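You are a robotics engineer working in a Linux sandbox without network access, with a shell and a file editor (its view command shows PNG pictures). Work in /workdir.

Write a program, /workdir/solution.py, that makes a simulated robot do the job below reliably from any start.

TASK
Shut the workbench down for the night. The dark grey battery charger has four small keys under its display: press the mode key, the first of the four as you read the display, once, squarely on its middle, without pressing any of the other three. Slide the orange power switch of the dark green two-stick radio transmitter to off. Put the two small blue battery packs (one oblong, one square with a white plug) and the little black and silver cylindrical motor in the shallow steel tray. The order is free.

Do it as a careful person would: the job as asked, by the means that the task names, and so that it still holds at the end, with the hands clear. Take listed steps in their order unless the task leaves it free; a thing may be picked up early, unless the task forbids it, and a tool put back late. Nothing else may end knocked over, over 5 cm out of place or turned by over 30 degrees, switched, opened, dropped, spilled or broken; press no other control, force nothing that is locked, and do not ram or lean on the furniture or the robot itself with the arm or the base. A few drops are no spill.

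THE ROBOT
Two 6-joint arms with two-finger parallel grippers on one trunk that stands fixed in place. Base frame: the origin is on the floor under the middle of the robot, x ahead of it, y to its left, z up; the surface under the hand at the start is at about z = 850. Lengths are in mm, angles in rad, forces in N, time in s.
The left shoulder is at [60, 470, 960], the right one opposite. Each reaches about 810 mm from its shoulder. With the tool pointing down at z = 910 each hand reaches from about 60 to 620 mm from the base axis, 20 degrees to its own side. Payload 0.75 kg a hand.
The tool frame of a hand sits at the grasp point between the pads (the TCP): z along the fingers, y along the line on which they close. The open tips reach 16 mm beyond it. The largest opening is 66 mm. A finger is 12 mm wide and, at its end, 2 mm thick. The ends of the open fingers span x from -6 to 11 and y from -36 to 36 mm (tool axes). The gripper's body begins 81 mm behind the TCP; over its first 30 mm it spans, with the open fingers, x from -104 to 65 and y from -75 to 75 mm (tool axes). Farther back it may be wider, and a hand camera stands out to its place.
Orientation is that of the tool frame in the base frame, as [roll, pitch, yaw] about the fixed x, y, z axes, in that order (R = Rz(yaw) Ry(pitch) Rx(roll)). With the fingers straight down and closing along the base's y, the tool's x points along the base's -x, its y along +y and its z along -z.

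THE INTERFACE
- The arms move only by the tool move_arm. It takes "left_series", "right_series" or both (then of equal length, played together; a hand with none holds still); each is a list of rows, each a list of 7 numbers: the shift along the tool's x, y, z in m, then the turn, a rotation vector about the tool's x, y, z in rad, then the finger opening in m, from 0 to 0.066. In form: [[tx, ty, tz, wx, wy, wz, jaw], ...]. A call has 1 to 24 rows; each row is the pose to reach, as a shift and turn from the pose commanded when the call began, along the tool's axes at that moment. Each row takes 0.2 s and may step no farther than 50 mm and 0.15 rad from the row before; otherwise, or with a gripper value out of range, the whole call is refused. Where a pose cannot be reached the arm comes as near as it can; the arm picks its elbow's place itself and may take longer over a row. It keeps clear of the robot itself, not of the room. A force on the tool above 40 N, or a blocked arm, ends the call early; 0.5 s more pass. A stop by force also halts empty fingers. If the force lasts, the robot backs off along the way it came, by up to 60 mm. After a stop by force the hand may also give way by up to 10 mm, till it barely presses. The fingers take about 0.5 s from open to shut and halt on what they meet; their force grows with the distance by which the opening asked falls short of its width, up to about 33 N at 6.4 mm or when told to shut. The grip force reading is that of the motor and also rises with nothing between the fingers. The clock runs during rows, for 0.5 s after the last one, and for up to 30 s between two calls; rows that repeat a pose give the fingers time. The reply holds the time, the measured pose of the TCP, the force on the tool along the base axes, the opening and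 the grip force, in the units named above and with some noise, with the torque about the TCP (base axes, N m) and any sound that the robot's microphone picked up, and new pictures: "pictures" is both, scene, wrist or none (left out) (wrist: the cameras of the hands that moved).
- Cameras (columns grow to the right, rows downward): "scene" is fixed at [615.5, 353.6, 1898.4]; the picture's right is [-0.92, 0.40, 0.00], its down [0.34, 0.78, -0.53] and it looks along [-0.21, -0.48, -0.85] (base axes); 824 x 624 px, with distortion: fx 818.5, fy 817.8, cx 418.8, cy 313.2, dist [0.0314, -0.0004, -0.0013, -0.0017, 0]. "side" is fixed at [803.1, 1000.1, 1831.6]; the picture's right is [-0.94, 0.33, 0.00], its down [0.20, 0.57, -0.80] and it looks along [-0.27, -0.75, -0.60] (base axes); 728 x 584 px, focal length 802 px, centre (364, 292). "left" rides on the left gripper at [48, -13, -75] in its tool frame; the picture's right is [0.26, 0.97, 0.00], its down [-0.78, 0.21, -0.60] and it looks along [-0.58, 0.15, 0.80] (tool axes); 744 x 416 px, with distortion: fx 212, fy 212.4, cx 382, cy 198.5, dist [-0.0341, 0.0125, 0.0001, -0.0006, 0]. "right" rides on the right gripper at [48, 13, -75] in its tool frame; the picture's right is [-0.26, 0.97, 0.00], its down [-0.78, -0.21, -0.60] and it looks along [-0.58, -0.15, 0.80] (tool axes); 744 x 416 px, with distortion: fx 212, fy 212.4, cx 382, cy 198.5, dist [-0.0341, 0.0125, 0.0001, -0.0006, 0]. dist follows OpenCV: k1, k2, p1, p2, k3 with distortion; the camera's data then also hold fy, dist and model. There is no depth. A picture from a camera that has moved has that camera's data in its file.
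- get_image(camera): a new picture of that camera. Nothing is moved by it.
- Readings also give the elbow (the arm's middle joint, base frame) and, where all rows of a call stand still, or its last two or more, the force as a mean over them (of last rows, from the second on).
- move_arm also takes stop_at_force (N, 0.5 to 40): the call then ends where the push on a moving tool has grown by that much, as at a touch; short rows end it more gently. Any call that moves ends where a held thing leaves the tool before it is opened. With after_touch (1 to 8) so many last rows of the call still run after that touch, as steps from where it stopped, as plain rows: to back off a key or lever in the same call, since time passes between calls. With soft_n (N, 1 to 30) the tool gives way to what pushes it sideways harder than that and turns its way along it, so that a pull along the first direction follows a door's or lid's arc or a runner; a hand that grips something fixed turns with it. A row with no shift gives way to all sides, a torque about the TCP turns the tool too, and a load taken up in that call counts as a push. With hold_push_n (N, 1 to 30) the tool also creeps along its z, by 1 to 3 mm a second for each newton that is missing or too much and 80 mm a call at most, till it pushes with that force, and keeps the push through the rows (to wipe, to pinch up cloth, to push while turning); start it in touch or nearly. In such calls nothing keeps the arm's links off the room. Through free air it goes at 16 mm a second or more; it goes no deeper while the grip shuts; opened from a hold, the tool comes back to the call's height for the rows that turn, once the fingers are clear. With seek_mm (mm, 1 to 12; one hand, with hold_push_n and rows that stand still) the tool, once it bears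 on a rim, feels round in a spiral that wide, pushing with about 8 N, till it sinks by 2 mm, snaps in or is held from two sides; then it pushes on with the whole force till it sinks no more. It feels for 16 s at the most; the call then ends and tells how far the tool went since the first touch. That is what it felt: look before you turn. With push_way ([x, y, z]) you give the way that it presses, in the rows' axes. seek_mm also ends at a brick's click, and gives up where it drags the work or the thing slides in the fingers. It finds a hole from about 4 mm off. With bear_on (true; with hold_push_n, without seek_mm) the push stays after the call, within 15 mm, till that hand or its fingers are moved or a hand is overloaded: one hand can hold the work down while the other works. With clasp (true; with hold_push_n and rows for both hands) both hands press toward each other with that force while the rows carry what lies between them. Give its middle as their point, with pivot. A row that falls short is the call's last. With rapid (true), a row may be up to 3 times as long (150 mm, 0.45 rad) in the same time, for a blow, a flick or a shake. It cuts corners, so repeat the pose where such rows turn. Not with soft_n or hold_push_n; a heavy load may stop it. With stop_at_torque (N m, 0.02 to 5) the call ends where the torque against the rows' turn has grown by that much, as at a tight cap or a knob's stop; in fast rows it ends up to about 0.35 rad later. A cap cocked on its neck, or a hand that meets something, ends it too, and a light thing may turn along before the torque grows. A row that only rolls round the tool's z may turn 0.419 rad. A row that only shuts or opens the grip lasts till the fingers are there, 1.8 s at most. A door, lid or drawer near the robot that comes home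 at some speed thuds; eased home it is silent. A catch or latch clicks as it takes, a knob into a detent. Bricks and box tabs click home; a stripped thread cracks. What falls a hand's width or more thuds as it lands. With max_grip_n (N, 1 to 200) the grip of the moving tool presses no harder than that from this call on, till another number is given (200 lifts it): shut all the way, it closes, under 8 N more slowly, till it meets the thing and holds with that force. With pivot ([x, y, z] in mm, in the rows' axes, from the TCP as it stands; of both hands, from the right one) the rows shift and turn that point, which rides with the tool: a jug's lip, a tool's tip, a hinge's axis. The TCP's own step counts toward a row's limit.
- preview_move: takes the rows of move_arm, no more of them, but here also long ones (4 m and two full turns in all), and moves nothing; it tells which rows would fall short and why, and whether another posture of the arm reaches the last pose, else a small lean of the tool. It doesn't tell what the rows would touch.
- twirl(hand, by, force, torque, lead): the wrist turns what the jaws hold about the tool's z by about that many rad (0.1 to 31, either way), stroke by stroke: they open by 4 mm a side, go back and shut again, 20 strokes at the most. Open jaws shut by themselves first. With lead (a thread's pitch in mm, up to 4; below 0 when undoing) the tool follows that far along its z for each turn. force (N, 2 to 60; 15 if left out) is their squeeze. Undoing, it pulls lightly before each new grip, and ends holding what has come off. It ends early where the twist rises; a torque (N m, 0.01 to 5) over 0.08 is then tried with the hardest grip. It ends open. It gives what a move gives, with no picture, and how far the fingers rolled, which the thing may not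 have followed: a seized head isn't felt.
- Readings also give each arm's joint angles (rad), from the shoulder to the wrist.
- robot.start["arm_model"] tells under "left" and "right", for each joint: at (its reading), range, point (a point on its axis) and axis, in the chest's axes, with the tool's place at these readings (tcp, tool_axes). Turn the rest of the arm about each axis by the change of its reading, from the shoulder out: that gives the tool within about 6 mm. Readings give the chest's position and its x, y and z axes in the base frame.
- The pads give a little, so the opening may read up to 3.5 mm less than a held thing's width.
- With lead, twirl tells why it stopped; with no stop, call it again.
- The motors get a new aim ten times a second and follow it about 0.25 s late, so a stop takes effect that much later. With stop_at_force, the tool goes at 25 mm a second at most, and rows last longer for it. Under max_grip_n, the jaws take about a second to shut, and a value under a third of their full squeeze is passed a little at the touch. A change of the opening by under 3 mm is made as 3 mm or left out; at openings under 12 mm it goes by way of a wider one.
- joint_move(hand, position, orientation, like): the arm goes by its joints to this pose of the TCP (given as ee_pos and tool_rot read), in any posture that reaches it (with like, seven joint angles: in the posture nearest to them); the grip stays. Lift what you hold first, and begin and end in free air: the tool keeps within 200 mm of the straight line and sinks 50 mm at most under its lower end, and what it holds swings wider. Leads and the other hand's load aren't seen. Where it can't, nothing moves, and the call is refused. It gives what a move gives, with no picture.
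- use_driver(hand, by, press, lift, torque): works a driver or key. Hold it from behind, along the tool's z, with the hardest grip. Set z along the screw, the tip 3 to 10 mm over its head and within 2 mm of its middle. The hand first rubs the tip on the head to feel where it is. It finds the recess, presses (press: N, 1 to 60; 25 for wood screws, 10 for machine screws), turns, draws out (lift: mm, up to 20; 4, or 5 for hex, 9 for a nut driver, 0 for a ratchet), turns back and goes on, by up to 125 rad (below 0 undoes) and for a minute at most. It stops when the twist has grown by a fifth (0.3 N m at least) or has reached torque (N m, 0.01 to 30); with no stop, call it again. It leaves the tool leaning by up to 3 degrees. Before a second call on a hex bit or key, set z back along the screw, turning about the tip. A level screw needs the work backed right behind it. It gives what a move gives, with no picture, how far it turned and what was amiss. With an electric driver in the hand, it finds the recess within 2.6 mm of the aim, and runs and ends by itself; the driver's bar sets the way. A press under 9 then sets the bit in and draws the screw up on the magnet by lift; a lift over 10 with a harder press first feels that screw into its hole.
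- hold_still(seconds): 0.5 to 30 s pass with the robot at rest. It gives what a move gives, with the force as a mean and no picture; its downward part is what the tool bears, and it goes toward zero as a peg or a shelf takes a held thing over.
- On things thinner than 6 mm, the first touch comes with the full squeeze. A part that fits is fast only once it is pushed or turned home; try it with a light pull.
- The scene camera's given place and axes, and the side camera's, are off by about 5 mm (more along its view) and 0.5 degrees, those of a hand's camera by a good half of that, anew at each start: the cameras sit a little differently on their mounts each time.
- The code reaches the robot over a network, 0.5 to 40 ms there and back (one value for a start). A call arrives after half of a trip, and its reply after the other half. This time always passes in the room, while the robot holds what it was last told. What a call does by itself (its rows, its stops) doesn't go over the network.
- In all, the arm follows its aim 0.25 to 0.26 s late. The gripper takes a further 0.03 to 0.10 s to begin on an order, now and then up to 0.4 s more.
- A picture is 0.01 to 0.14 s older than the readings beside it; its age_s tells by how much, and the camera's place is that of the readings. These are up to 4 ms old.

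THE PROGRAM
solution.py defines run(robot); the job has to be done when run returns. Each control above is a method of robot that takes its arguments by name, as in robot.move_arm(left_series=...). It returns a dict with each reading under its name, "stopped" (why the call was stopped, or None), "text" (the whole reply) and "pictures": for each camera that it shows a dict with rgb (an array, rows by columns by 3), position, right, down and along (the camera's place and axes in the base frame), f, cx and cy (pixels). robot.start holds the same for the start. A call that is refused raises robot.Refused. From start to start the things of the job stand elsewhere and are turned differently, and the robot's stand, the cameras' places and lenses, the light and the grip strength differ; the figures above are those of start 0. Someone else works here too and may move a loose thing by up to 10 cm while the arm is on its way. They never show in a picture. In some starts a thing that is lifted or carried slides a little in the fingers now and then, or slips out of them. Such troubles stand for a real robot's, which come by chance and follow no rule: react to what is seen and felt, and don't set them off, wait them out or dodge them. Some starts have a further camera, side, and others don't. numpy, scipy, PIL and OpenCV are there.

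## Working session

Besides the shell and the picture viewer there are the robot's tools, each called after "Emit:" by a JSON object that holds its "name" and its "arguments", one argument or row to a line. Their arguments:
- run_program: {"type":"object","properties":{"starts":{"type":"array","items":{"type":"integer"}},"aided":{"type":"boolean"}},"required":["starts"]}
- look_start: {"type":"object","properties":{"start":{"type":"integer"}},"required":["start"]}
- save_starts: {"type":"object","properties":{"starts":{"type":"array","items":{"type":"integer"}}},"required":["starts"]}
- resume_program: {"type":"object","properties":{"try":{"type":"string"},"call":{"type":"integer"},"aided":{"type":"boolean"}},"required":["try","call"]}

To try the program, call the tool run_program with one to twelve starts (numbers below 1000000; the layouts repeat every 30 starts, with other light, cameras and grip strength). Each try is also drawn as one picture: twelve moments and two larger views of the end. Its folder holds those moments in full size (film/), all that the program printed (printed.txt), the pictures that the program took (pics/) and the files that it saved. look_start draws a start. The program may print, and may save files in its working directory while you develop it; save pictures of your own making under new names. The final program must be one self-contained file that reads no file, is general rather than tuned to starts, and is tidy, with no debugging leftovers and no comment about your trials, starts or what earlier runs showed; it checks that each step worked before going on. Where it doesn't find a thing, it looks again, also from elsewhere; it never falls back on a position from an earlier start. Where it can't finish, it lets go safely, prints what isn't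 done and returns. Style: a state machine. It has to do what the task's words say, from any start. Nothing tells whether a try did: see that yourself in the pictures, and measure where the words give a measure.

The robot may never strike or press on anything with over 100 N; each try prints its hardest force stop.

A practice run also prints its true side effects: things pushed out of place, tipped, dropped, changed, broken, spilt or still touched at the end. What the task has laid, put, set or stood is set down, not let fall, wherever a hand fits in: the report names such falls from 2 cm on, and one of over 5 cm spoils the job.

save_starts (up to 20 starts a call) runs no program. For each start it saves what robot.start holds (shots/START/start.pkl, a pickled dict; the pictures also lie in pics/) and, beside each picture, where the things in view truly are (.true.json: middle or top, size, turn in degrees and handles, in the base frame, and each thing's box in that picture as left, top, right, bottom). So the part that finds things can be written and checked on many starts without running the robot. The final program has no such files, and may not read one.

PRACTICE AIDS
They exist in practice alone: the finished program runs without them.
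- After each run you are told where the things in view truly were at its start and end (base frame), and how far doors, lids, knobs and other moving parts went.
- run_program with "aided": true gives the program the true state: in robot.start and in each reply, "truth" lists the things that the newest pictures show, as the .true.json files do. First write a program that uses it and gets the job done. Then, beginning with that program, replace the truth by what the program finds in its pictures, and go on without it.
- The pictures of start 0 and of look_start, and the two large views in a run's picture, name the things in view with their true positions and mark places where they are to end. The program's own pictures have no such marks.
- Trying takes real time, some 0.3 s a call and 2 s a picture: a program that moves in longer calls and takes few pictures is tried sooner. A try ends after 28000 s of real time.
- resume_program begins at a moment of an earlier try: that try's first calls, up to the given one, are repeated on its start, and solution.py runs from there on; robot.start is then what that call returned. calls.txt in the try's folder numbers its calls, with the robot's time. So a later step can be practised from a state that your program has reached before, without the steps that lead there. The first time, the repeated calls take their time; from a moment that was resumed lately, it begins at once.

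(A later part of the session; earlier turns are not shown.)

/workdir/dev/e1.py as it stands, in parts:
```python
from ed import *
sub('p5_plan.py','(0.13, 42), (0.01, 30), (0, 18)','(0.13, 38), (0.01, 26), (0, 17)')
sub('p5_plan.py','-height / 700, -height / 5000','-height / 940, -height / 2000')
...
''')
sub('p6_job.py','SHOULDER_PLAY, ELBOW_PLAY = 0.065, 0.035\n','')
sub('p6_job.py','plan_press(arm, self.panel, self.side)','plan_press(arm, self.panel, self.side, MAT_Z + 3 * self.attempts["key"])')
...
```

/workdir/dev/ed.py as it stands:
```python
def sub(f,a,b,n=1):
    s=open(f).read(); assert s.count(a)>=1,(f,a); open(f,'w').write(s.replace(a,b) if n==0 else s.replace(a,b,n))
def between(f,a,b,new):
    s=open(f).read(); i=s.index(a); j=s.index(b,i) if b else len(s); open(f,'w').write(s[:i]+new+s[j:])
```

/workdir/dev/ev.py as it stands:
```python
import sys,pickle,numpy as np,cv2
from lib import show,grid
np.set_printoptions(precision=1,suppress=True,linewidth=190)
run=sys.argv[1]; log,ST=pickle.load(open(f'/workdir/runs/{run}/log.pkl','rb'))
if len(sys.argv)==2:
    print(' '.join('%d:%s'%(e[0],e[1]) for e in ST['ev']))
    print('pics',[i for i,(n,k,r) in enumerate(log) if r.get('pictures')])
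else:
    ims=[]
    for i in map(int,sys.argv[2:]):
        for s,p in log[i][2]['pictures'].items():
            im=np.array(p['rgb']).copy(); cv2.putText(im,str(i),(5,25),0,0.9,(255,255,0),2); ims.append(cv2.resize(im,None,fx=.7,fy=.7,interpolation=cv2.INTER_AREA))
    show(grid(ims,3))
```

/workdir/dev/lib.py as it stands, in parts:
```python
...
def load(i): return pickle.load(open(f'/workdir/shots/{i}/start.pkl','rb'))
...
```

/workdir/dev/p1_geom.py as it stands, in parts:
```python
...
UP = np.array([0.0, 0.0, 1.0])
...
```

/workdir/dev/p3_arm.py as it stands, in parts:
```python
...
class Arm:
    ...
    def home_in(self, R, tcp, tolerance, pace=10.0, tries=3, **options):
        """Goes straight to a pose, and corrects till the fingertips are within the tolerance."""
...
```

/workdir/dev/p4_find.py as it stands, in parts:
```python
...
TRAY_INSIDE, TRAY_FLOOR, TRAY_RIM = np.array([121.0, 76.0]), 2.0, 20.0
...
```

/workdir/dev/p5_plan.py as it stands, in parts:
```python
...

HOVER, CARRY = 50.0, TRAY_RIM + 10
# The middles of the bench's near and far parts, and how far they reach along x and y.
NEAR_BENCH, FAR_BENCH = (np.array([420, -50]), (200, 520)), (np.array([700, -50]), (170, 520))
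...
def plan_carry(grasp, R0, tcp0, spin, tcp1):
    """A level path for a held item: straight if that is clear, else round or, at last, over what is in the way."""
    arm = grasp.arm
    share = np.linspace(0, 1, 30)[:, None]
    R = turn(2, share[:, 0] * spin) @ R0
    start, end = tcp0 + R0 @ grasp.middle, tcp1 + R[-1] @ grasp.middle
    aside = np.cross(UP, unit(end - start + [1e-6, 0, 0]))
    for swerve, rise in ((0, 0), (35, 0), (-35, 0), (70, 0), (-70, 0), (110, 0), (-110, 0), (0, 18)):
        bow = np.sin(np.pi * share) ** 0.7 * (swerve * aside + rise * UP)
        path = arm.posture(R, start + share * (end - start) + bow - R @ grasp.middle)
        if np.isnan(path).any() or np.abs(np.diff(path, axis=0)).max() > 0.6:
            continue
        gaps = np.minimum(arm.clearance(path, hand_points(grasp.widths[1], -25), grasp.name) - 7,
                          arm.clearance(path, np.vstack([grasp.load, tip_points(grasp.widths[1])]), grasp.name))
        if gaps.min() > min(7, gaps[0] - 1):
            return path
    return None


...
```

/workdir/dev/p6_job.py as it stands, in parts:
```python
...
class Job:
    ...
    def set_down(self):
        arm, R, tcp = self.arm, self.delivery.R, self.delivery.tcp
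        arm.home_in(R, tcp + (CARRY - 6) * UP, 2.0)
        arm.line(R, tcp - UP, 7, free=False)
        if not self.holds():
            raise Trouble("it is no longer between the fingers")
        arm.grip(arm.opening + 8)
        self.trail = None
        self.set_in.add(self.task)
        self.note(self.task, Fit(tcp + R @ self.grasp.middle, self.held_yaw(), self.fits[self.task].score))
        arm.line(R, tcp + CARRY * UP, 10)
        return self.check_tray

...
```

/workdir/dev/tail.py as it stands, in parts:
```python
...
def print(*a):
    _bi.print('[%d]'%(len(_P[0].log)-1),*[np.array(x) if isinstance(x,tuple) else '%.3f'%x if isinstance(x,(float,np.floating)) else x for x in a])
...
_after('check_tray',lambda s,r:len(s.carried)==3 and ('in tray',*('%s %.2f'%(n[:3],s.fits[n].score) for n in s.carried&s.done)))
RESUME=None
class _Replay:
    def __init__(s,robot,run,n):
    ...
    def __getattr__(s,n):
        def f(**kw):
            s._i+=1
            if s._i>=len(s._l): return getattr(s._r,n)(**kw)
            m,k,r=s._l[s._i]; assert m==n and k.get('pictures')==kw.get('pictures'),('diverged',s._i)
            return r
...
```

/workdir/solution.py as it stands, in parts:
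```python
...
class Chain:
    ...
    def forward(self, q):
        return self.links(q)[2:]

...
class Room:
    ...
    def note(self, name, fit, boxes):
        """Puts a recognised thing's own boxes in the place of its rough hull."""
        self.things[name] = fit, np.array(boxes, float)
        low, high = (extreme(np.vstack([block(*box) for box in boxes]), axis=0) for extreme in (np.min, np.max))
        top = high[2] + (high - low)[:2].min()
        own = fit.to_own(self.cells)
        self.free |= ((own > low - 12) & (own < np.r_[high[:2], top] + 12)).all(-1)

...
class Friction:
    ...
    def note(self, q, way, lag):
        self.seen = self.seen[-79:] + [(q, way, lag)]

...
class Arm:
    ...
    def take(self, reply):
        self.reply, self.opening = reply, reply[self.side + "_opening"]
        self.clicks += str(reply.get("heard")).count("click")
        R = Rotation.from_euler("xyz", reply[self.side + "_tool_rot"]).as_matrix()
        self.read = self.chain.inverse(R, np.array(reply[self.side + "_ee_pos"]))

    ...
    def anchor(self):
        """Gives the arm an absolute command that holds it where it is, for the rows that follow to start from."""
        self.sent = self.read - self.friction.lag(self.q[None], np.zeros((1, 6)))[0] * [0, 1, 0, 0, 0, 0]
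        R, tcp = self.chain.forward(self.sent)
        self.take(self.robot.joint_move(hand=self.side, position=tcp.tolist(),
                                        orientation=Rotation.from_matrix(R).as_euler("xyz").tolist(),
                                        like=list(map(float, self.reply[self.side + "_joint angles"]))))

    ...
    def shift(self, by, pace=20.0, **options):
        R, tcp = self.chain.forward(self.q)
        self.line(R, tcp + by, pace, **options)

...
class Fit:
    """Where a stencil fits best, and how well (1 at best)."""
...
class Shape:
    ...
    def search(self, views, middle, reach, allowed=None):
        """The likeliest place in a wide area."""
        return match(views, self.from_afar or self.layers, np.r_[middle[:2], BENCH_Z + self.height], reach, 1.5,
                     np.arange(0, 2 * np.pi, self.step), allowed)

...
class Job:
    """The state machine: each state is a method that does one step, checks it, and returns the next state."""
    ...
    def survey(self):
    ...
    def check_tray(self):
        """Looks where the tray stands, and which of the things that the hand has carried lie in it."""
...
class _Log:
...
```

View /workdir/runs/077_start4509/film.png

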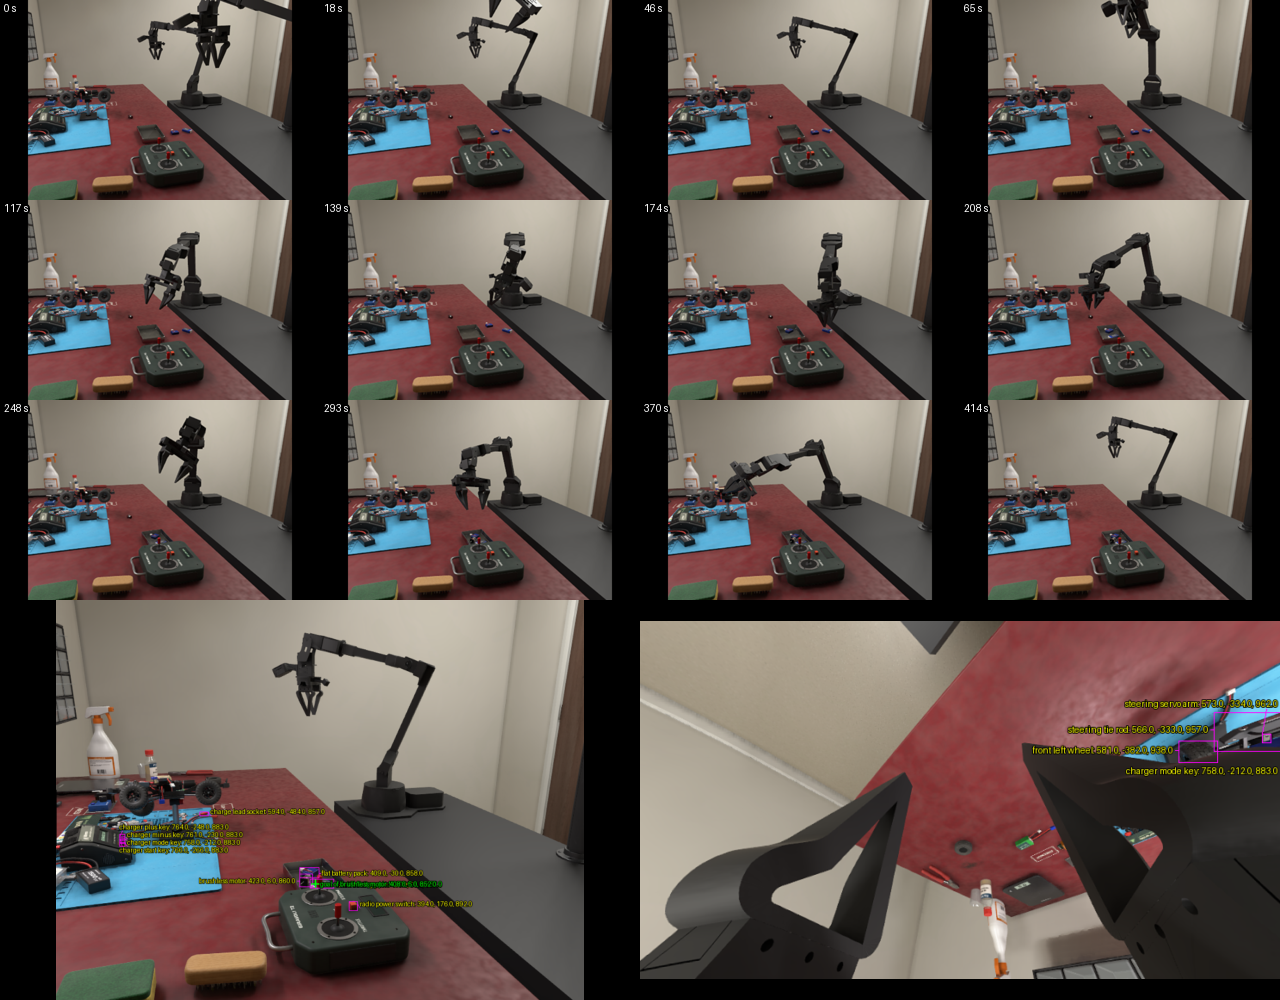

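```bash
cd /workdir/dev; cat > z4.py <<'E'
import sys,pickle,numpy as np,cv2
run=sys.argv[1]; log,ST=pickle.load(open(f'/workdir/runs/{run}/log.pkl','rb'))
ims=[]
for i in map(int,sys.argv[2:]):
    for s,p in log[i][2]['pictures'].items():
        im=np.array(p['rgb'])[20:300,200:560,::-1].copy(); im=cv2.resize(im,None,fx=1.7,fy=1.7,interpolation=cv2.INTER_CUBIC); cv2.putText(im,str(i),(5,25),0,0.9,(0,255,255),2); ims.append(im)
while len(ims)%2: ims.append(ims[0]*0)
cv2.imwrite('out/z.png',np.vstack([np.hstack(ims[i:i+2]) for i in range(0,len(ims),2)]))
E
python ev.py 077_start4509 | tail -1; python z4.py 077_start4509 67 68 74 94 ; python - <<'E'
import pickle
log,ST=pickle.load(open('/workdir/runs/077_start4509/log.pkl','rb'))
print(log[74][2]['text'])
E
```

```text
pics [0, 6, 7, 10, 13, 14, 15, 16, 19, 20, 23, 26, 27, 28, 29, 30, 31, 32, 38, 39, 40, 45, 50, 51, 52, 57, 66, 67, 68, 74, 80, 81, 82, 85, 88, 89, 90, 91, 96, 101, 104, 106, 117, 121, 129, 130, 136]
t: 221.3
left_ee_pos: [258.9, 610.1, 1123.9]
left_tool_rot: [3.098, -0.004, -2.559]
left_contact_force: [-0.3, -0.2, -0.1]
left_ft_torque: [0.01, 0.01, -0.02]
left_opening: 66.0
left_grip_force: 0.1
left_joint angles: [-0.578, -0.36, 0.0, 1.724, -0.045, 1.782, -0.005]
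left_elbow: [18.0, 443.1, 1262.0]
right_ee_pos: [432.7, -58.0, 901.8]
right_tool_rot: [3.106, 0.312, -2.258]
right_contact_force: [-9.9, -12.7, 1.8]
right_ft_torque: [-0.25, 0.13, -0.02]
right_opening: 14.7
right_grip_force: 33.4
right_joint angles: [0.815, 0.557, 0.0, 1.325, 0.068, 0.953, -0.105]
right_elbow: [203.0, -318.0, 1183.0]
right joints allow a turn about the tool's z of: [3.142, -2.967]
chest position: [0.1, -0.0, 960.1]
chest axes: [[1.0, 0.0, 0.0], [0.0, 1.0, 0.0], [0.0, 0.0, 1.0]]
```

```bash
cd /workdir/dev; python z4.py 077_start4509 67 68 74 90 91 96
```

```text
(no output)
```

View /workdir/dev/out/z.png

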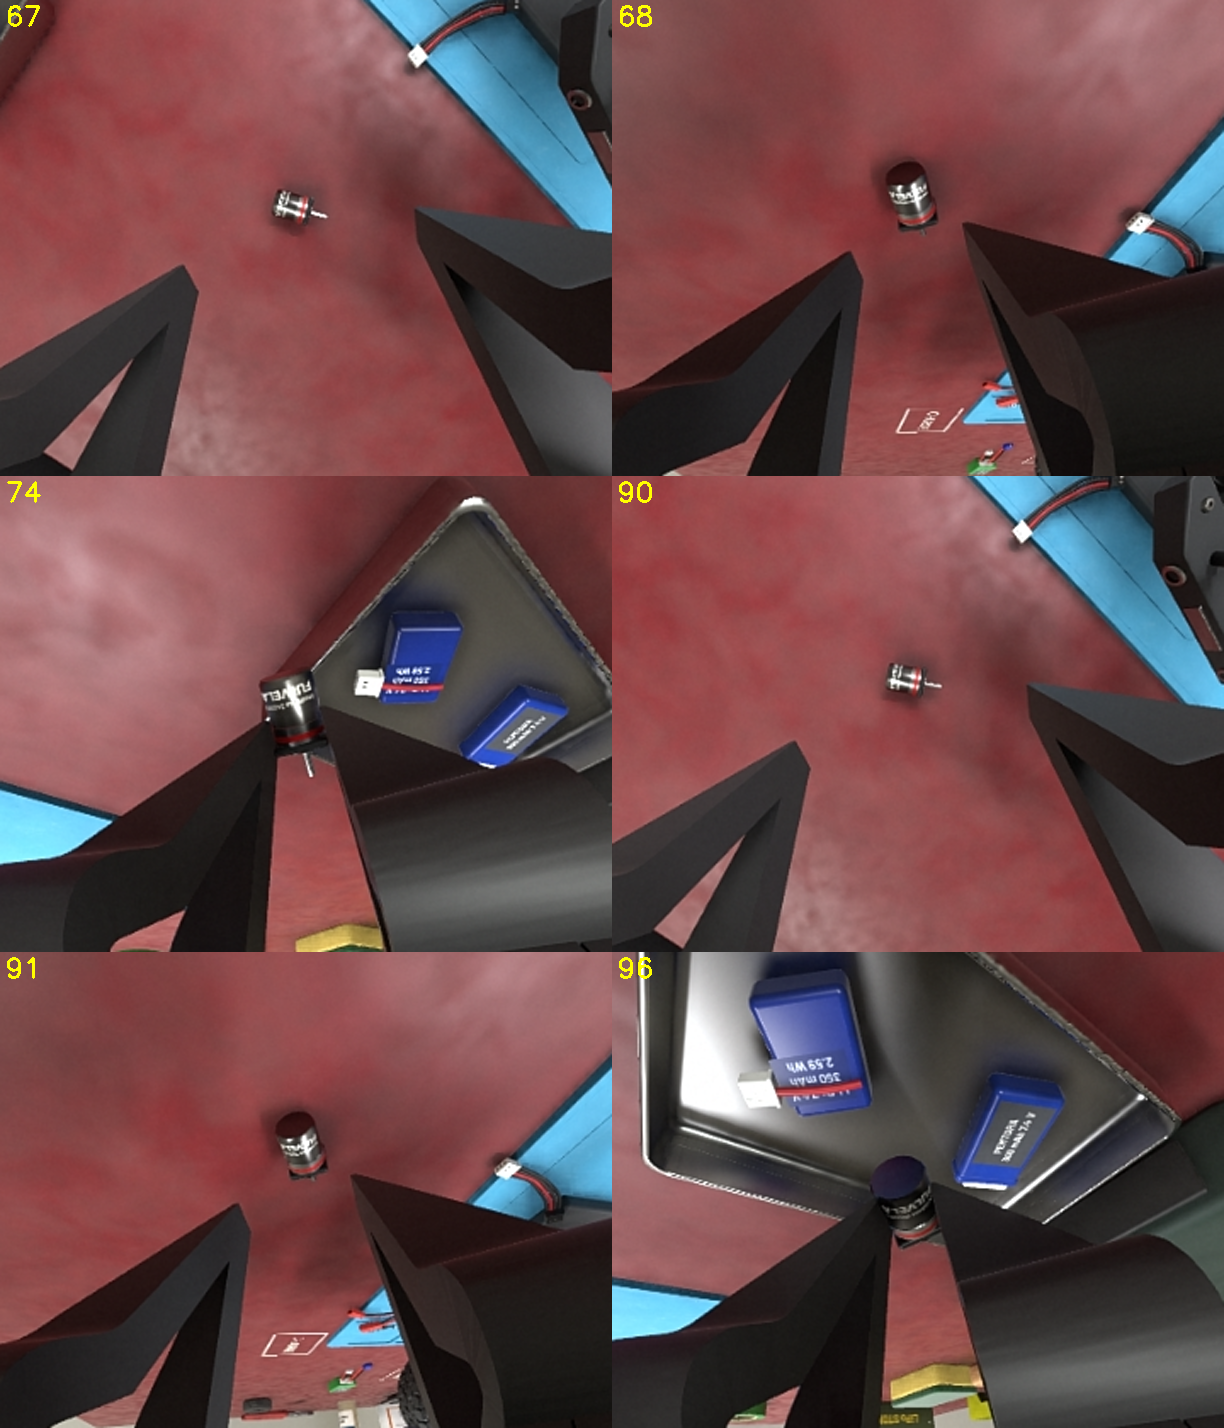

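```bash
cd /workdir/dev; cat > z2.py <<'E'
from ed import *
sub('p5_plan.py','''HOVER, CARRY = 50.0, TRAY_RIM + 10
''','''HOVER = 50.0
CARRY = TRAY_RIM + 20  # an item that slides or swivels in the fingers has to clear the rim too
''')
sub('p5_plan.py','(-110, 0), (0, 18))','(-110, 0), (0, 8))')
sub('p6_job.py','arm.home_in(R, tcp + (CARRY - 6) * UP, 2.0)','arm.home_in(R, tcp + 24 * UP, 2.0)')
sub('tail.py','''            if s._i>=len(s._l): return''','''            globals()['CARRY']=OLDCARRY if s._i<len(s._l)-1 else 40.0
            if s._i>=len(s._l): return''')
sub('tail.py','RESUME=None\n','RESUME=None; OLDCARRY=30.0\n')
E
python z2.py; grep -n CARRY p*.py; ./mkr 068_start102 70; cat ../runs/069_start102/printed.txt | head -20; ls ../runs/068_start102
```

```text
p5_plan.py:6:CARRY = TRAY_RIM + 20  # an item that slides or swivels in the fingers has to clear the rim too
p5_plan.py:64:        stages = [arm.posture(R, tcp + by) for by in (0, -HOVER * R[..., 2], CARRY * UP)]
p5_plan.py:99:    down, above = arm.posture(R, tcp), arm.posture(R, tcp + CARRY * UP)
p5_plan.py:111:        path = plan_carry(grasp, R0, tcp0, spin[i], tcp[i] + (CARRY - TRAY_FLOOR) * UP) if body > 8 else None
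p5_plan.py:145:            delivery = plan_delivery(grasp, grasp.R, grasp.tcp + CARRY * UP, tray, last)
p5_plan.py:166:        path = np.vstack([arm.posture(R, tcp + CARRY * UP), arm.posture(R[-1], tcp[-1])])
p6_job.py:282:        self.trail = arm.straight(grasp.R, grasp.tcp + CARRY * UP)
p6_job.py:297:        tcp[2] = self.grasp.tcp[2] + CARRY
p6_job.py:317:        arm.line(R, tcp + CARRY * UP, 10)
[70] STOP stopped in row 10 (right hand): the held thing left the tool; the commanded pose is now the measured one
[71] motor: stopped in row 10 (right hand): the held thing left the tool; the commanded pose is now the measured one
[75] in tray squ 0.84 obl 0.88
[91] in tray squ 0.81 obl 0.88
[110] in tray squ 0.80 obl 0.89 mot 0.64
[114] knob [-28.5   0. ]
[126] knob [-38.    0.3]
[137] panel [ 761.3 -255.5  881.8] 9 0.31
[137] aim [-0.2 -0.9 16.3] [ 46 -36  53 -93  76 -56]
[138] heard: click
[138] press [-0.9 -1.6 -0.6]
[143] in tray squ 0.83 obl 0.89 mot 0.65
[145] The workbench is shut down.
[145] cpu 108 mem 555
calls.txt
film
film.png
log.pkl
pics
printed.txt
solution.py
```

Emit:
{"name": "resume_program", "arguments": {
  "try": "068_start102",
  "call": 70
}}

```text
start 102: the program ran to its end; ended at 463 s after 73 calls; force stops 0; side effects: none; picture: runs/078_start102/film.png
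truly, at the start (base frame, mm): charger mode key middle [759.0, -262.0, 883.0], slid to -0.0 (shut 0.0, open 1.0); radio power switch middle [457.0, 180.0, 892.0], slid to 10.0 (shut 0.0, open 10.0); flat battery pack middle [349.0, -56.0, 856.0], turned 25.0 degrees; steel parts tray top [471.0, -50.0, 852.0], turned -90.0 degrees; small battery pack middle [331.0, 134.0, 855.0], turned -63.0 degrees; brushless motor middle [380.0, -271.0, 858.0], turned -21.0 degrees; charger minus key middle [761.0, -280.0, 883.0], slid to -0.0 (shut 0.0, open 1.0); charger plus key middle [764.0, -298.0, 883.0], slid to -0.0 (shut 0.0, open 1.0); charger start key middle [766.0, -315.0, 883.0], slid to -0.0 (shut 0.0, open 1.0); steering stick middle [485.0, 134.0, 913.0], turned to 0.0 degrees (shut 0.0, open 25.0); throttle stick middle [485.0, 226.0, 913.0], turned to -0.0 degrees (shut 0.0, open 25.0); radio transmitter middle [485.0, 180.0, 869.0], turned -90.0 degrees; steel parts tray middle [471.0, -50.0, 860.0], turned -90.0 degrees; front left wheel middle [581.0, -432.0, 938.0], turned to -0.0 degrees (shut 0.0, open 360.0); left steering knuckle middle [581.0, -422.0, 941.0], turned to 0.0 degrees (shut 0.0, open 28.0); charge lead socket middle [594.0, -534.0, 857.0], turned 49.0 degrees
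truly, at the end (base frame, mm): charger mode key middle [759.0, -262.0, 883.0], slid to -0.0 (shut 0.0, open 1.0); radio power switch middle [445.0, 180.0, 892.0], slid to -0.0 (shut 0.0, open 10.0); flat battery pack middle [458.0, -79.0, 858.0], turned 85.0 degrees; steel parts tray top [471.0, -50.0, 852.0], turned -90.0 degrees; small battery pack middle [465.0, -19.0, 857.0], turned -62.0 degrees; brushless motor middle [490.0, -50.0, 860.0], turned 106.0 degrees; charger minus key middle [761.0, -280.0, 883.0], slid to -0.0 (shut 0.0, open 1.0); charger plus key middle [764.0, -298.0, 883.0], slid to -0.0 (shut 0.0, open 1.0); charger start key middle [766.0, -315.0, 883.0], slid to -0.0 (shut 0.0, open 1.0); front left wheel middle [581.0, -432.0, 938.0], turned to -0.0 degrees (shut 0.0, open 360.0); left steering knuckle middle [581.0, -422.0, 941.0], turned to 0.0 degrees (shut 0.0, open 28.0); steering tie rod middle [566.0, -382.0, 957.0], turned to -0.0 degrees (shut 0.0, open 30.0); charge lead socket middle [594.0, -534.0, 857.0], turned 49.0 degrees; motor lead middle [593.0, -487.0, 856.0], turned -90.0 degrees; right steering knuckle middle [581.0, -340.0, 963.0], turned to 0.0 degrees (shut 0.0, open 28.0)
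truly, parts that move: charger mode key slides from 0 (shut) to 1 (open) mm: -0 at the start, -0 to 1.2 on the way, -0 at the end; radio power switch slides from 0 (shut) to 10 (open) mm: 10 at the start, -0 to 10 on the way, -0 at the end; charger minus key slides from 0 (shut) to 1 (open) mm: -0 at the start, -0 to -0 on the way, -0 at the end; charger plus key slides from 0 (shut) to 1 (open) mm: -0 at the start, -0 to -0 on the way, -0 at the end; charger start key slides from 0 (shut) to 1 (open) mm: -0 at the start, -0 to -0 on the way, -0 at the end; steering stick turns from 0 (shut) to 25 (open) degrees: 0 at the start, 0 to 0 on the way, 0 at the end; throttle stick turns from 0 (shut) to 25 (open) degrees: -0 at the start, -0 to -0 on the way, -0 at the end; front left wheel turns from 0 (shut) to 360 (open) degrees: -0 at the start, -0 to -0 on the way, -0 at the end
[64] motor [ 381.5 -268.   857.5] 69 0.54
[70] STOP stopped in row 10 (right hand): the held thing left the tool; the commanded pose is now the measured one
[71] motor: stopped in row 10 (right hand): the held thing left the tool; the commanded pose is now the measured one
[72] let go [ 431.8 -159.   857.5] -224 0.00 12.016
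[75] in tray obl 0.88 squ 0.82
[77] motor [ 460.8 -173.   860.5] -224 0.69
[78] tipping [ 461.3 -174.   860.5] -224 0.71 lean -12.000 toward 135.852
[86] let go [ 460.4 -173.7  860.5] -194 0.00 41.741
[89] in tray obl 0.89 squ 0.81
[92] motor [ 451.4 -171.7  857.5] 347 0.59
[109] in tray obl 0.89 mot 0.66 squ 0.80
[113] knob [-28.2   0.4]
[124] knob [-37.7   0.3]
[135] panel [ 761.5 -255.3  882. ] 9 0.30
[135] aim [-0.2  0.4 14.6] [ 46 -35  53 -92  76 -56]
[136] heard: click
[136] press [-0.2 -0.1 -0.7]
[141] in tray obl 0.88 mot 0.66 squ 0.82
[143] The workbench is shut down.
[143] cpu 74 mem 556
```

```bash
cd /workdir/dev; python ev.py 078_start102; python z4.py 078_start102 65 70 77 78 92 93
```

```text
0:choose 0:survey 27:check_tray 28:choose 28:find_item 29:hover 30:take_hold 34:carry 35:set_down 40:check_tray 43:choose 43:find_item 44:hover 47:take_hold 51:carry 52:set_down 58:check_tray 61:choose 61:find_item 64:hover 65:take_hold 69:carry 71:recover 71:let_go 72:check_tray 75:choose 75:find_item 77:hover 78:take_hold 82:tip_over 83:let_go 86:check_tray 89:choose 89:find_item 92:hover 95:take_hold 99:carry 100:set_down 104:check_tray 109:choose 109:find_switch 113:slide_switch 123:choose 123:find_switch 124:choose 124:find_key 127:plan_key 127:aim_at_key 135:press_key 136:leave_key 138:check_tray 141:choose 141:finish
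pics [0, 4, 5, 8, 11, 12, 13, 14, 17, 18, 21, 24, 25, 26, 27, 28, 29, 30, 35, 43, 44, 47, 52, 61, 64, 65, 70, 73, 74, 75, 76, 77, 78, 87, 88, 89, 90, 91, 92, 95, 100, 109, 113, 114, 124, 127, 134, 135, 141]
```

View /workdir/dev/out/z.png

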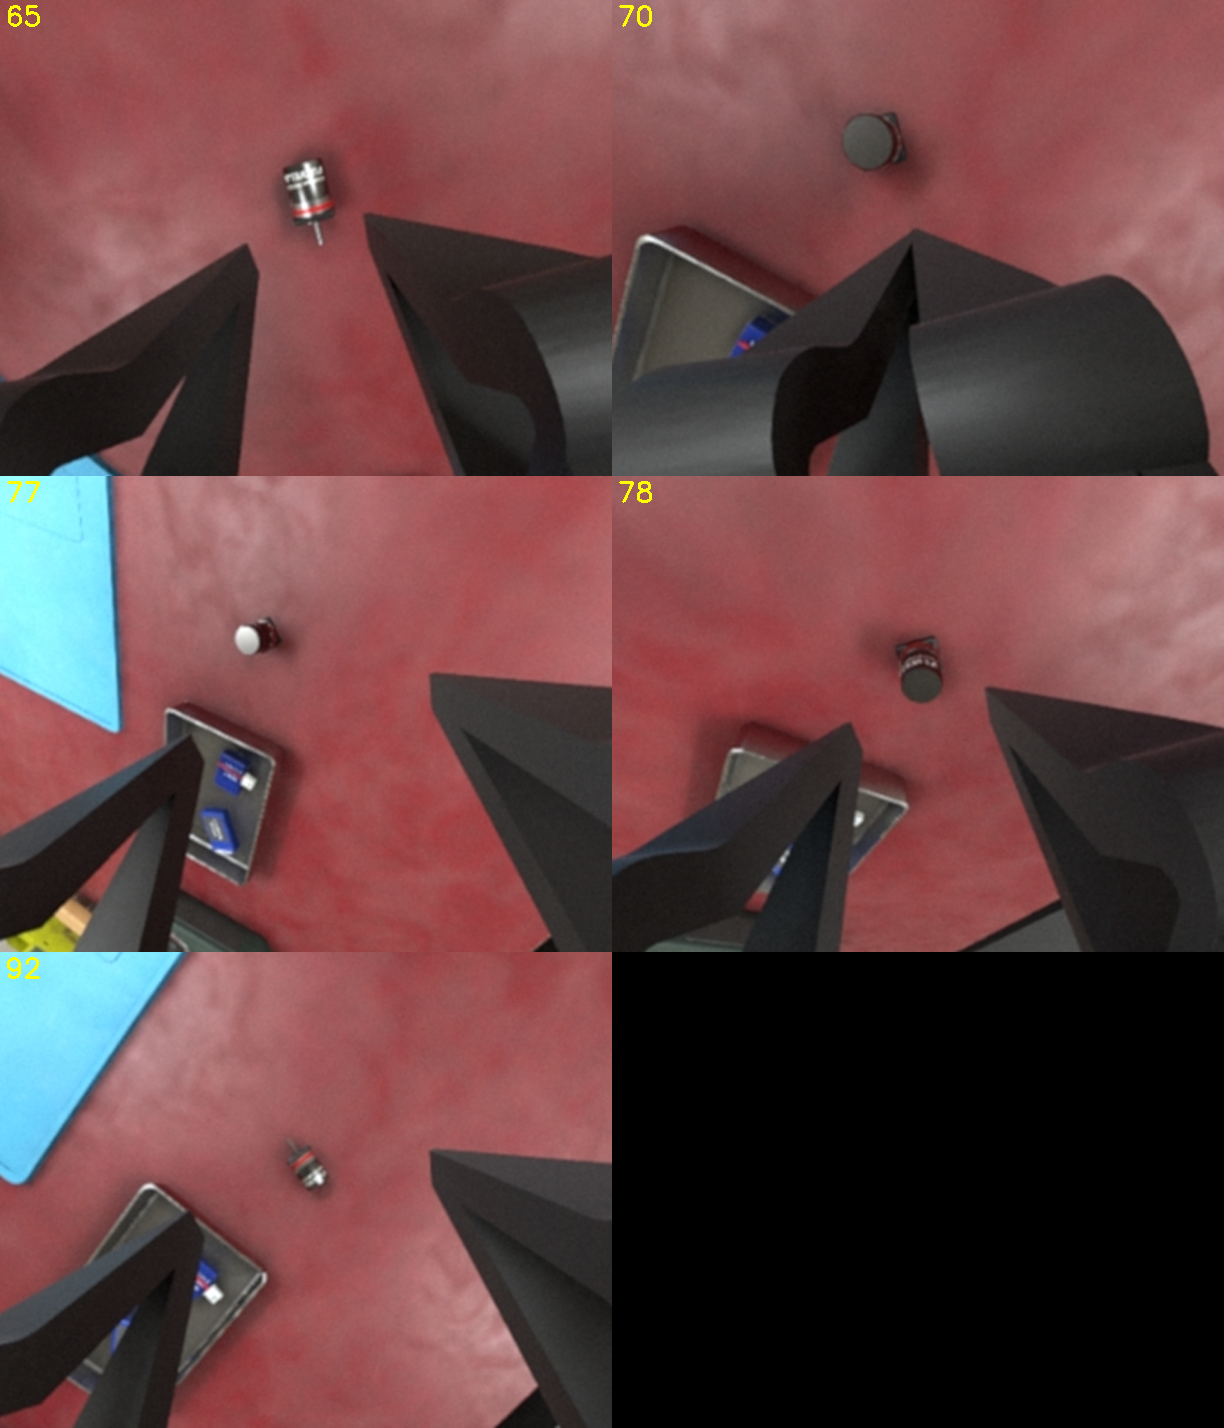

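```bash
cd /workdir/dev; ./mk; cat >> ../solution.py <<'E'

def run(robot):
    now=robot.start; first=_pk.load(open('/workdir/runs/077_start4509/log.pkl','rb'))[0][0][2]
    class Rb:
        start=first; Refused=robot.Refused
        def __getattr__(s,n): return getattr(robot,n)
    p=_Log(Rb()); _P[:]=[p]; j=STATE['job']=Job(p)
    try:
        for a in j.arms:
            a.take(now); a.sent,a.jaw=a.read,a.opening
        a=j.arm; R,tcp=a.chain.forward(a.q); yaw=np.arctan2(-R[1,0],-R[0,0]); print(tcp,np.degrees(yaw))
        a.anchor(); a.shift(np.array([-60,0,200.]))
        j.task='survey'; j.survey(); j.carried={'motor','square pack','oblong pack'}; j.set_in={'square pack','oblong pack'}
        j.note('motor',Fit(np.r_[tcp[:2],857.5],yaw,0)); j.done|={'switch','key'}; j.check_tray(); j.run()
    except Exception: print(_tb.format_exc()[-1200:])
    finally:
        del STATE['job']; _pk.dump((p.log,STATE),open('log.pkl','wb'))
E
```

```text
(no output)
```

Emit:
{"name": "resume_program", "arguments": {
  "try": "076_start4509",
  "call": 70
}}

```text
start 4509: the program ran to its end; ended at 420 s after 63 calls; force stops 0; side effects: none; picture: runs/079_start4509/film.png
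truly, at the start (base frame, mm): charger mode key middle [758.0, -212.0, 883.0], slid to -0.0 (shut 0.0, open 1.0); radio power switch middle [406.0, 176.0, 892.0], slid to 10.0 (shut 0.0, open 10.0); flat battery pack middle [320.0, -51.0, 856.0], turned -176.0 degrees; steel parts tray top [420.0, -54.0, 852.0], turned -90.0 degrees; small battery pack middle [263.0, -54.0, 855.0], turned -57.0 degrees; brushless motor middle [465.0, -276.0, 858.0], turned -155.0 degrees; charger minus key middle [761.0, -230.0, 883.0], slid to -0.0 (shut 0.0, open 1.0); charger plus key middle [764.0, -248.0, 883.0], slid to -0.0 (shut 0.0, open 1.0); charger start key middle [766.0, -266.0, 883.0], slid to -0.0 (shut 0.0, open 1.0); steering stick middle [434.0, 130.0, 913.0], turned to 0.0 degrees (shut 0.0, open 25.0); throttle stick middle [434.0, 222.0, 913.0], turned to -0.0 degrees (shut 0.0, open 25.0); radio transmitter middle [434.0, 176.0, 869.0], turned -90.0 degrees; steel parts tray middle [420.0, -54.0, 860.0], turned -90.0 degrees; cleaning brush middle [580.0, 246.0, 867.0], turned -10.0 degrees
truly, at the end (base frame, mm): charger mode key middle [758.0, -212.0, 883.0], slid to -0.0 (shut 0.0, open 1.0); radio power switch middle [406.0, 176.0, 892.0], slid to 10.0 (shut 0.0, open 10.0); flat battery pack middle [419.0, -88.0, 858.0], turned -131.0 degrees; steel parts tray top [420.0, -54.0, 852.0], turned -90.0 degrees; small battery pack middle [414.0, -25.0, 857.0], turned -159.0 degrees; brushless motor middle [437.0, -54.0, 860.0], turned 87.0 degrees; charger minus key middle [761.0, -230.0, 883.0], slid to -0.0 (shut 0.0, open 1.0); charger plus key middle [764.0, -248.0, 883.0], slid to -0.0 (shut 0.0, open 1.0); charger start key middle [766.0,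 -266.0, 883.0], slid to -0.0 (shut 0.0, open 1.0); front left wheel middle [581.0, -382.0, 938.0], turned to -0.0 degrees (shut 0.0, open 360.0); steering tie rod middle [566.0, -333.0, 957.0], turned to -0.0 degrees (shut 0.0, open 30.0); steering servo arm middle [573.0, -334.0, 962.0], turned to 0.0 degrees (shut 0.0, open 30.0); charge lead socket middle [594.0, -484.0, 857.0], turned 49.0 degrees
truly, parts that move: charger mode key slides from 0 (shut) to 1 (open) mm: -0 at the start, -0 to -0 on the way, -0 at the end; radio power switch slides from 0 (shut) to 10 (open) mm: 10 at the start, 10 to 10 on the way, 10 at the end; charger minus key slides from 0 (shut) to 1 (open) mm: -0 at the start, -0 to -0 on the way, -0 at the end; charger plus key slides from 0 (shut) to 1 (open) mm: -0 at the start, -0 to -0 on the way, -0 at the end; charger start key slides from 0 (shut) to 1 (open) mm: -0 at the start, -0 to -0 on the way, -0 at the end; steering stick turns from 0 (shut) to 25 (open) degrees: 0 at the start, 0 to 0 on the way, 0 at the end; throttle stick turns from 0 (shut) to 25 (open) degrees: -0 at the start, -0 to -0 on the way, -0 at the end; front left wheel turns from 0 (shut) to 360 (open) degrees: -0 at the start, -0 to -0 on the way, -0 at the end
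[0] [ 449.  -191.3  899. ] -34.698
[33] in tray obl 0.88 squ 0.82
[35] motor [ 452.  -232.3  860.5] -35 0.79
[36] tipping [ 451.5 -232.3  860.5] -35 0.90 lean 12.000 toward -34.698
[45] let go [ 452.1 -231.6  860.5] 175 0.00 -41.903
[48] in tray obl 0.87 squ 0.83
[51] motor [ 445.6 -230.6  857.5] 176 0.59
[62] in tray mot 0.67 obl 0.88 squ 0.83
[63] The workbench is shut down.
```

```bash
cd /workdir/dev; mkdir -p old/v80; cp p[1-6]_*.py old/v80/; cat p[1-6]_*.py > ../solution.py; python - <<'E'
import ast,re
s=open('/workdir/solution.py').read(); t=ast.parse(s)
print(len(s.splitlines()),max(map(len,s.splitlines())))
names=[n.name for n in ast.walk(t) if isinstance(n,(ast.FunctionDef,ast.ClassDef))]+[x.id for n in t.body if isinstance(n,ast.Assign) for y in n.targets for x in ast.walk(y) if isinstance(x,ast.Name)]
print([n for n in names if len(re.findall(r'\b'+n+r'\b',s))<2])
print([l for l in s.splitlines() if re.search(r'print\(|open\(|pickle|tipped\(',l)])
E
diff <(cat old/v76/p[1-6]_*.py) ../solution.py
```

```text
1689 120
['SWITCH_ON']
['                print(f"{self.task}: {trouble}")', '        print("Not done: " + ", ".join(left) if left else "The workbench is shut down.")', '            print("The mode key clicked more than once: check the charger\'s mode.")']
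986c986,989
< HOVER, CARRY = 50.0, TRAY_RIM + 10
---
> HOVER = 50.0
> CARRY = TRAY_RIM + 20  # an item that slides or swivels in the fingers has to clear the rim too
> # The middles of the bench's near and far parts, and how far they reach along x and y.
> NEAR_BENCH, FAR_BENCH = (np.array([420, -50]), (200, 520)), (np.array([700, -50]), (170, 520))
1102c1105
<     for swerve, rise in ((0, 0), (35, 0), (-35, 0), (70, 0), (-70, 0), (110, 0), (-110, 0), (0, 18)):
---
>     for swerve, rise in ((0, 0), (35, 0), (-35, 0), (70, 0), (-70, 0), (110, 0), (-110, 0), (0, 8)):
1133,1136c1136,1154
< def tipped(grasp):
<     """The pose in which the hand leans as far the other way, so that what it holds is tipped over on the spot."""
<     R = grasp.R @ turn(1, -2 * np.arcsin(grasp.R[2, 0]))
<     return R, grasp.tcp + (grasp.R - R) @ grasp.middle
---
> def tipping_path(grasp):
>     """The path on which a leaning hand comes to lean the other way and so tips over what it holds, or None.
> 
>     Where it needs to, the hand also turns about the vertical and moves toward the middle of the near bench.
>     """
>     arm, share = grasp.arm, np.linspace(0, 1, 20)
>     inward = np.clip(NEAR_BENCH[0][0] - grasp.tcp[0], -70, 70)
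>     spins = deg([0, 30, -30, 60, -60, 90, -90, 120, -120, 150, -150])
>     for shift, spin, angle in zip(*combinations([0, inward], spins, deg([66, 54]))):
>         R = turn(2, share * spin) @ grasp.R @ turn(1, -np.sign(grasp.R[2, 0]) * share ** 2 * angle)
>         tcp = grasp.tcp + (grasp.R - R) @ grasp.middle + share[:, None] * [shift, 0, 0]
>         path = np.vstack([arm.posture(R, tcp + CARRY * UP), arm.posture(R[-1], tcp[-1])])
>         if np.isnan(path).any() or np.abs(np.diff(path, axis=0)).max() > 0.5 or abs(R[-1, 2, 0]) > 0.7:
>             continue
>         if arm.room.distance(tcp[-1:], "motor")[0] > 25:
>             gaps = arm.clearance(path, hand_points(grasp.opening, -25), "motor")
>             if gaps.min() > min(10, gaps[0] - 1):
>                 return path[:-1]
>     return None
1140,1147c1158,1167
<     """The best leaning grasp by which the standing motor can be laid on its side; None if there is none."""
<     grasps = [grasp for arm in arms for grasp in plan_grasps(arm, "motor", STANDING_MOTOR, fit)]
<     for grasp in sorted(grasps, key=lambda grasp: grasp.cost):
<         q = grasp.arm.posture(*tipped(grasp))
<         if abs(grasp.R[2, 0]) > 0.55 and not np.isnan(q).any():
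<             if grasp.arm.clearance(q, hand_points(grasp.opening, -25), "motor") > 10:
<                 return grasp
<     return None
---
>     """The best leaning grasp by which the standing motor can be laid on its side; None if there is none.
> 
>     If it can be, the shaft is laid the way it pointed before, so that the same side comes to lie on top.
>     """
>     def cost(grasp):
>         return grasp.cost + 3 * angle_between(grasp.R[2, 0] * grasp.R[:2, 0], turn(2, fit.yaw)[:2, 0])
> 
>     grasps = [grasp for arm in arms for grasp in plan_grasps(arm, "motor", STANDING_MOTOR, fit)
>               if abs(grasp.R[2, 0]) > 0.15]
>     return next((grasp for grasp in sorted(grasps, key=cost) if tipping_path(grasp) is not None), None)
1226d1245
< NEAR_BENCH, FAR_BENCH = (np.array([420, -50]), (200, 520)), (np.array([700, -50]), (170, 520))
1407c1426
<             self.note(self.task, Fit(below, self.fits[self.task].yaw, 0.0))
---
>             self.note(self.task, Fit(below, self.held_yaw(), 0.0))
1437a1457,1461
>     def held_yaw(self):
>         """The way the item points, now that it has turned with the hand."""
>         then, now = (np.arctan2(R[1, 1], R[0, 1]) for R in (self.grasp.R, self.arm.chain.forward(self.arm.q)[0]))
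>         return self.fits[self.task].yaw + now - then
> 
1449c1473
<         self.note("motor", found)
---
>         self.note("motor", Fit(found.position, self.fits["motor"].yaw, found.score))
1478c1502,1504
<         spin = turn(2, 0 if stands else now.yaw - planned.yaw)
---
>         if stands:
>             now.yaw = planned.yaw  # it looks alike from all sides
>         spin = turn(2, now.yaw - planned.yaw)
1497,1498c1523,1527
<         R, tcp = tipped(self.grasp)
<         self.arm.line(R, tcp + CARRY * UP, 10)
---
>         path = tipping_path(self.grasp)
>         if path is None:
>             raise Trouble("there is no room to lay it down")
>         self.trail = np.vstack([self.trail, path])
>         self.arm.follow(path, 10)
1516c1545
<         arm.home_in(R, tcp + (CARRY - 6) * UP, 2.0)
---
>         arm.home_in(R, tcp + 24 * UP, 2.0)
1523,1525c1552
<         spin = R @ self.grasp.R.T
<         old = self.fits[self.task]
<         self.note(self.task, Fit(tcp + R @ self.grasp.middle, old.yaw + np.arctan2(spin[1, 0], spin[0, 0]), old.score))
---
>         self.note(self.task, Fit(tcp + R @ self.grasp.middle, self.held_yaw(), self.fits[self.task].score))
```

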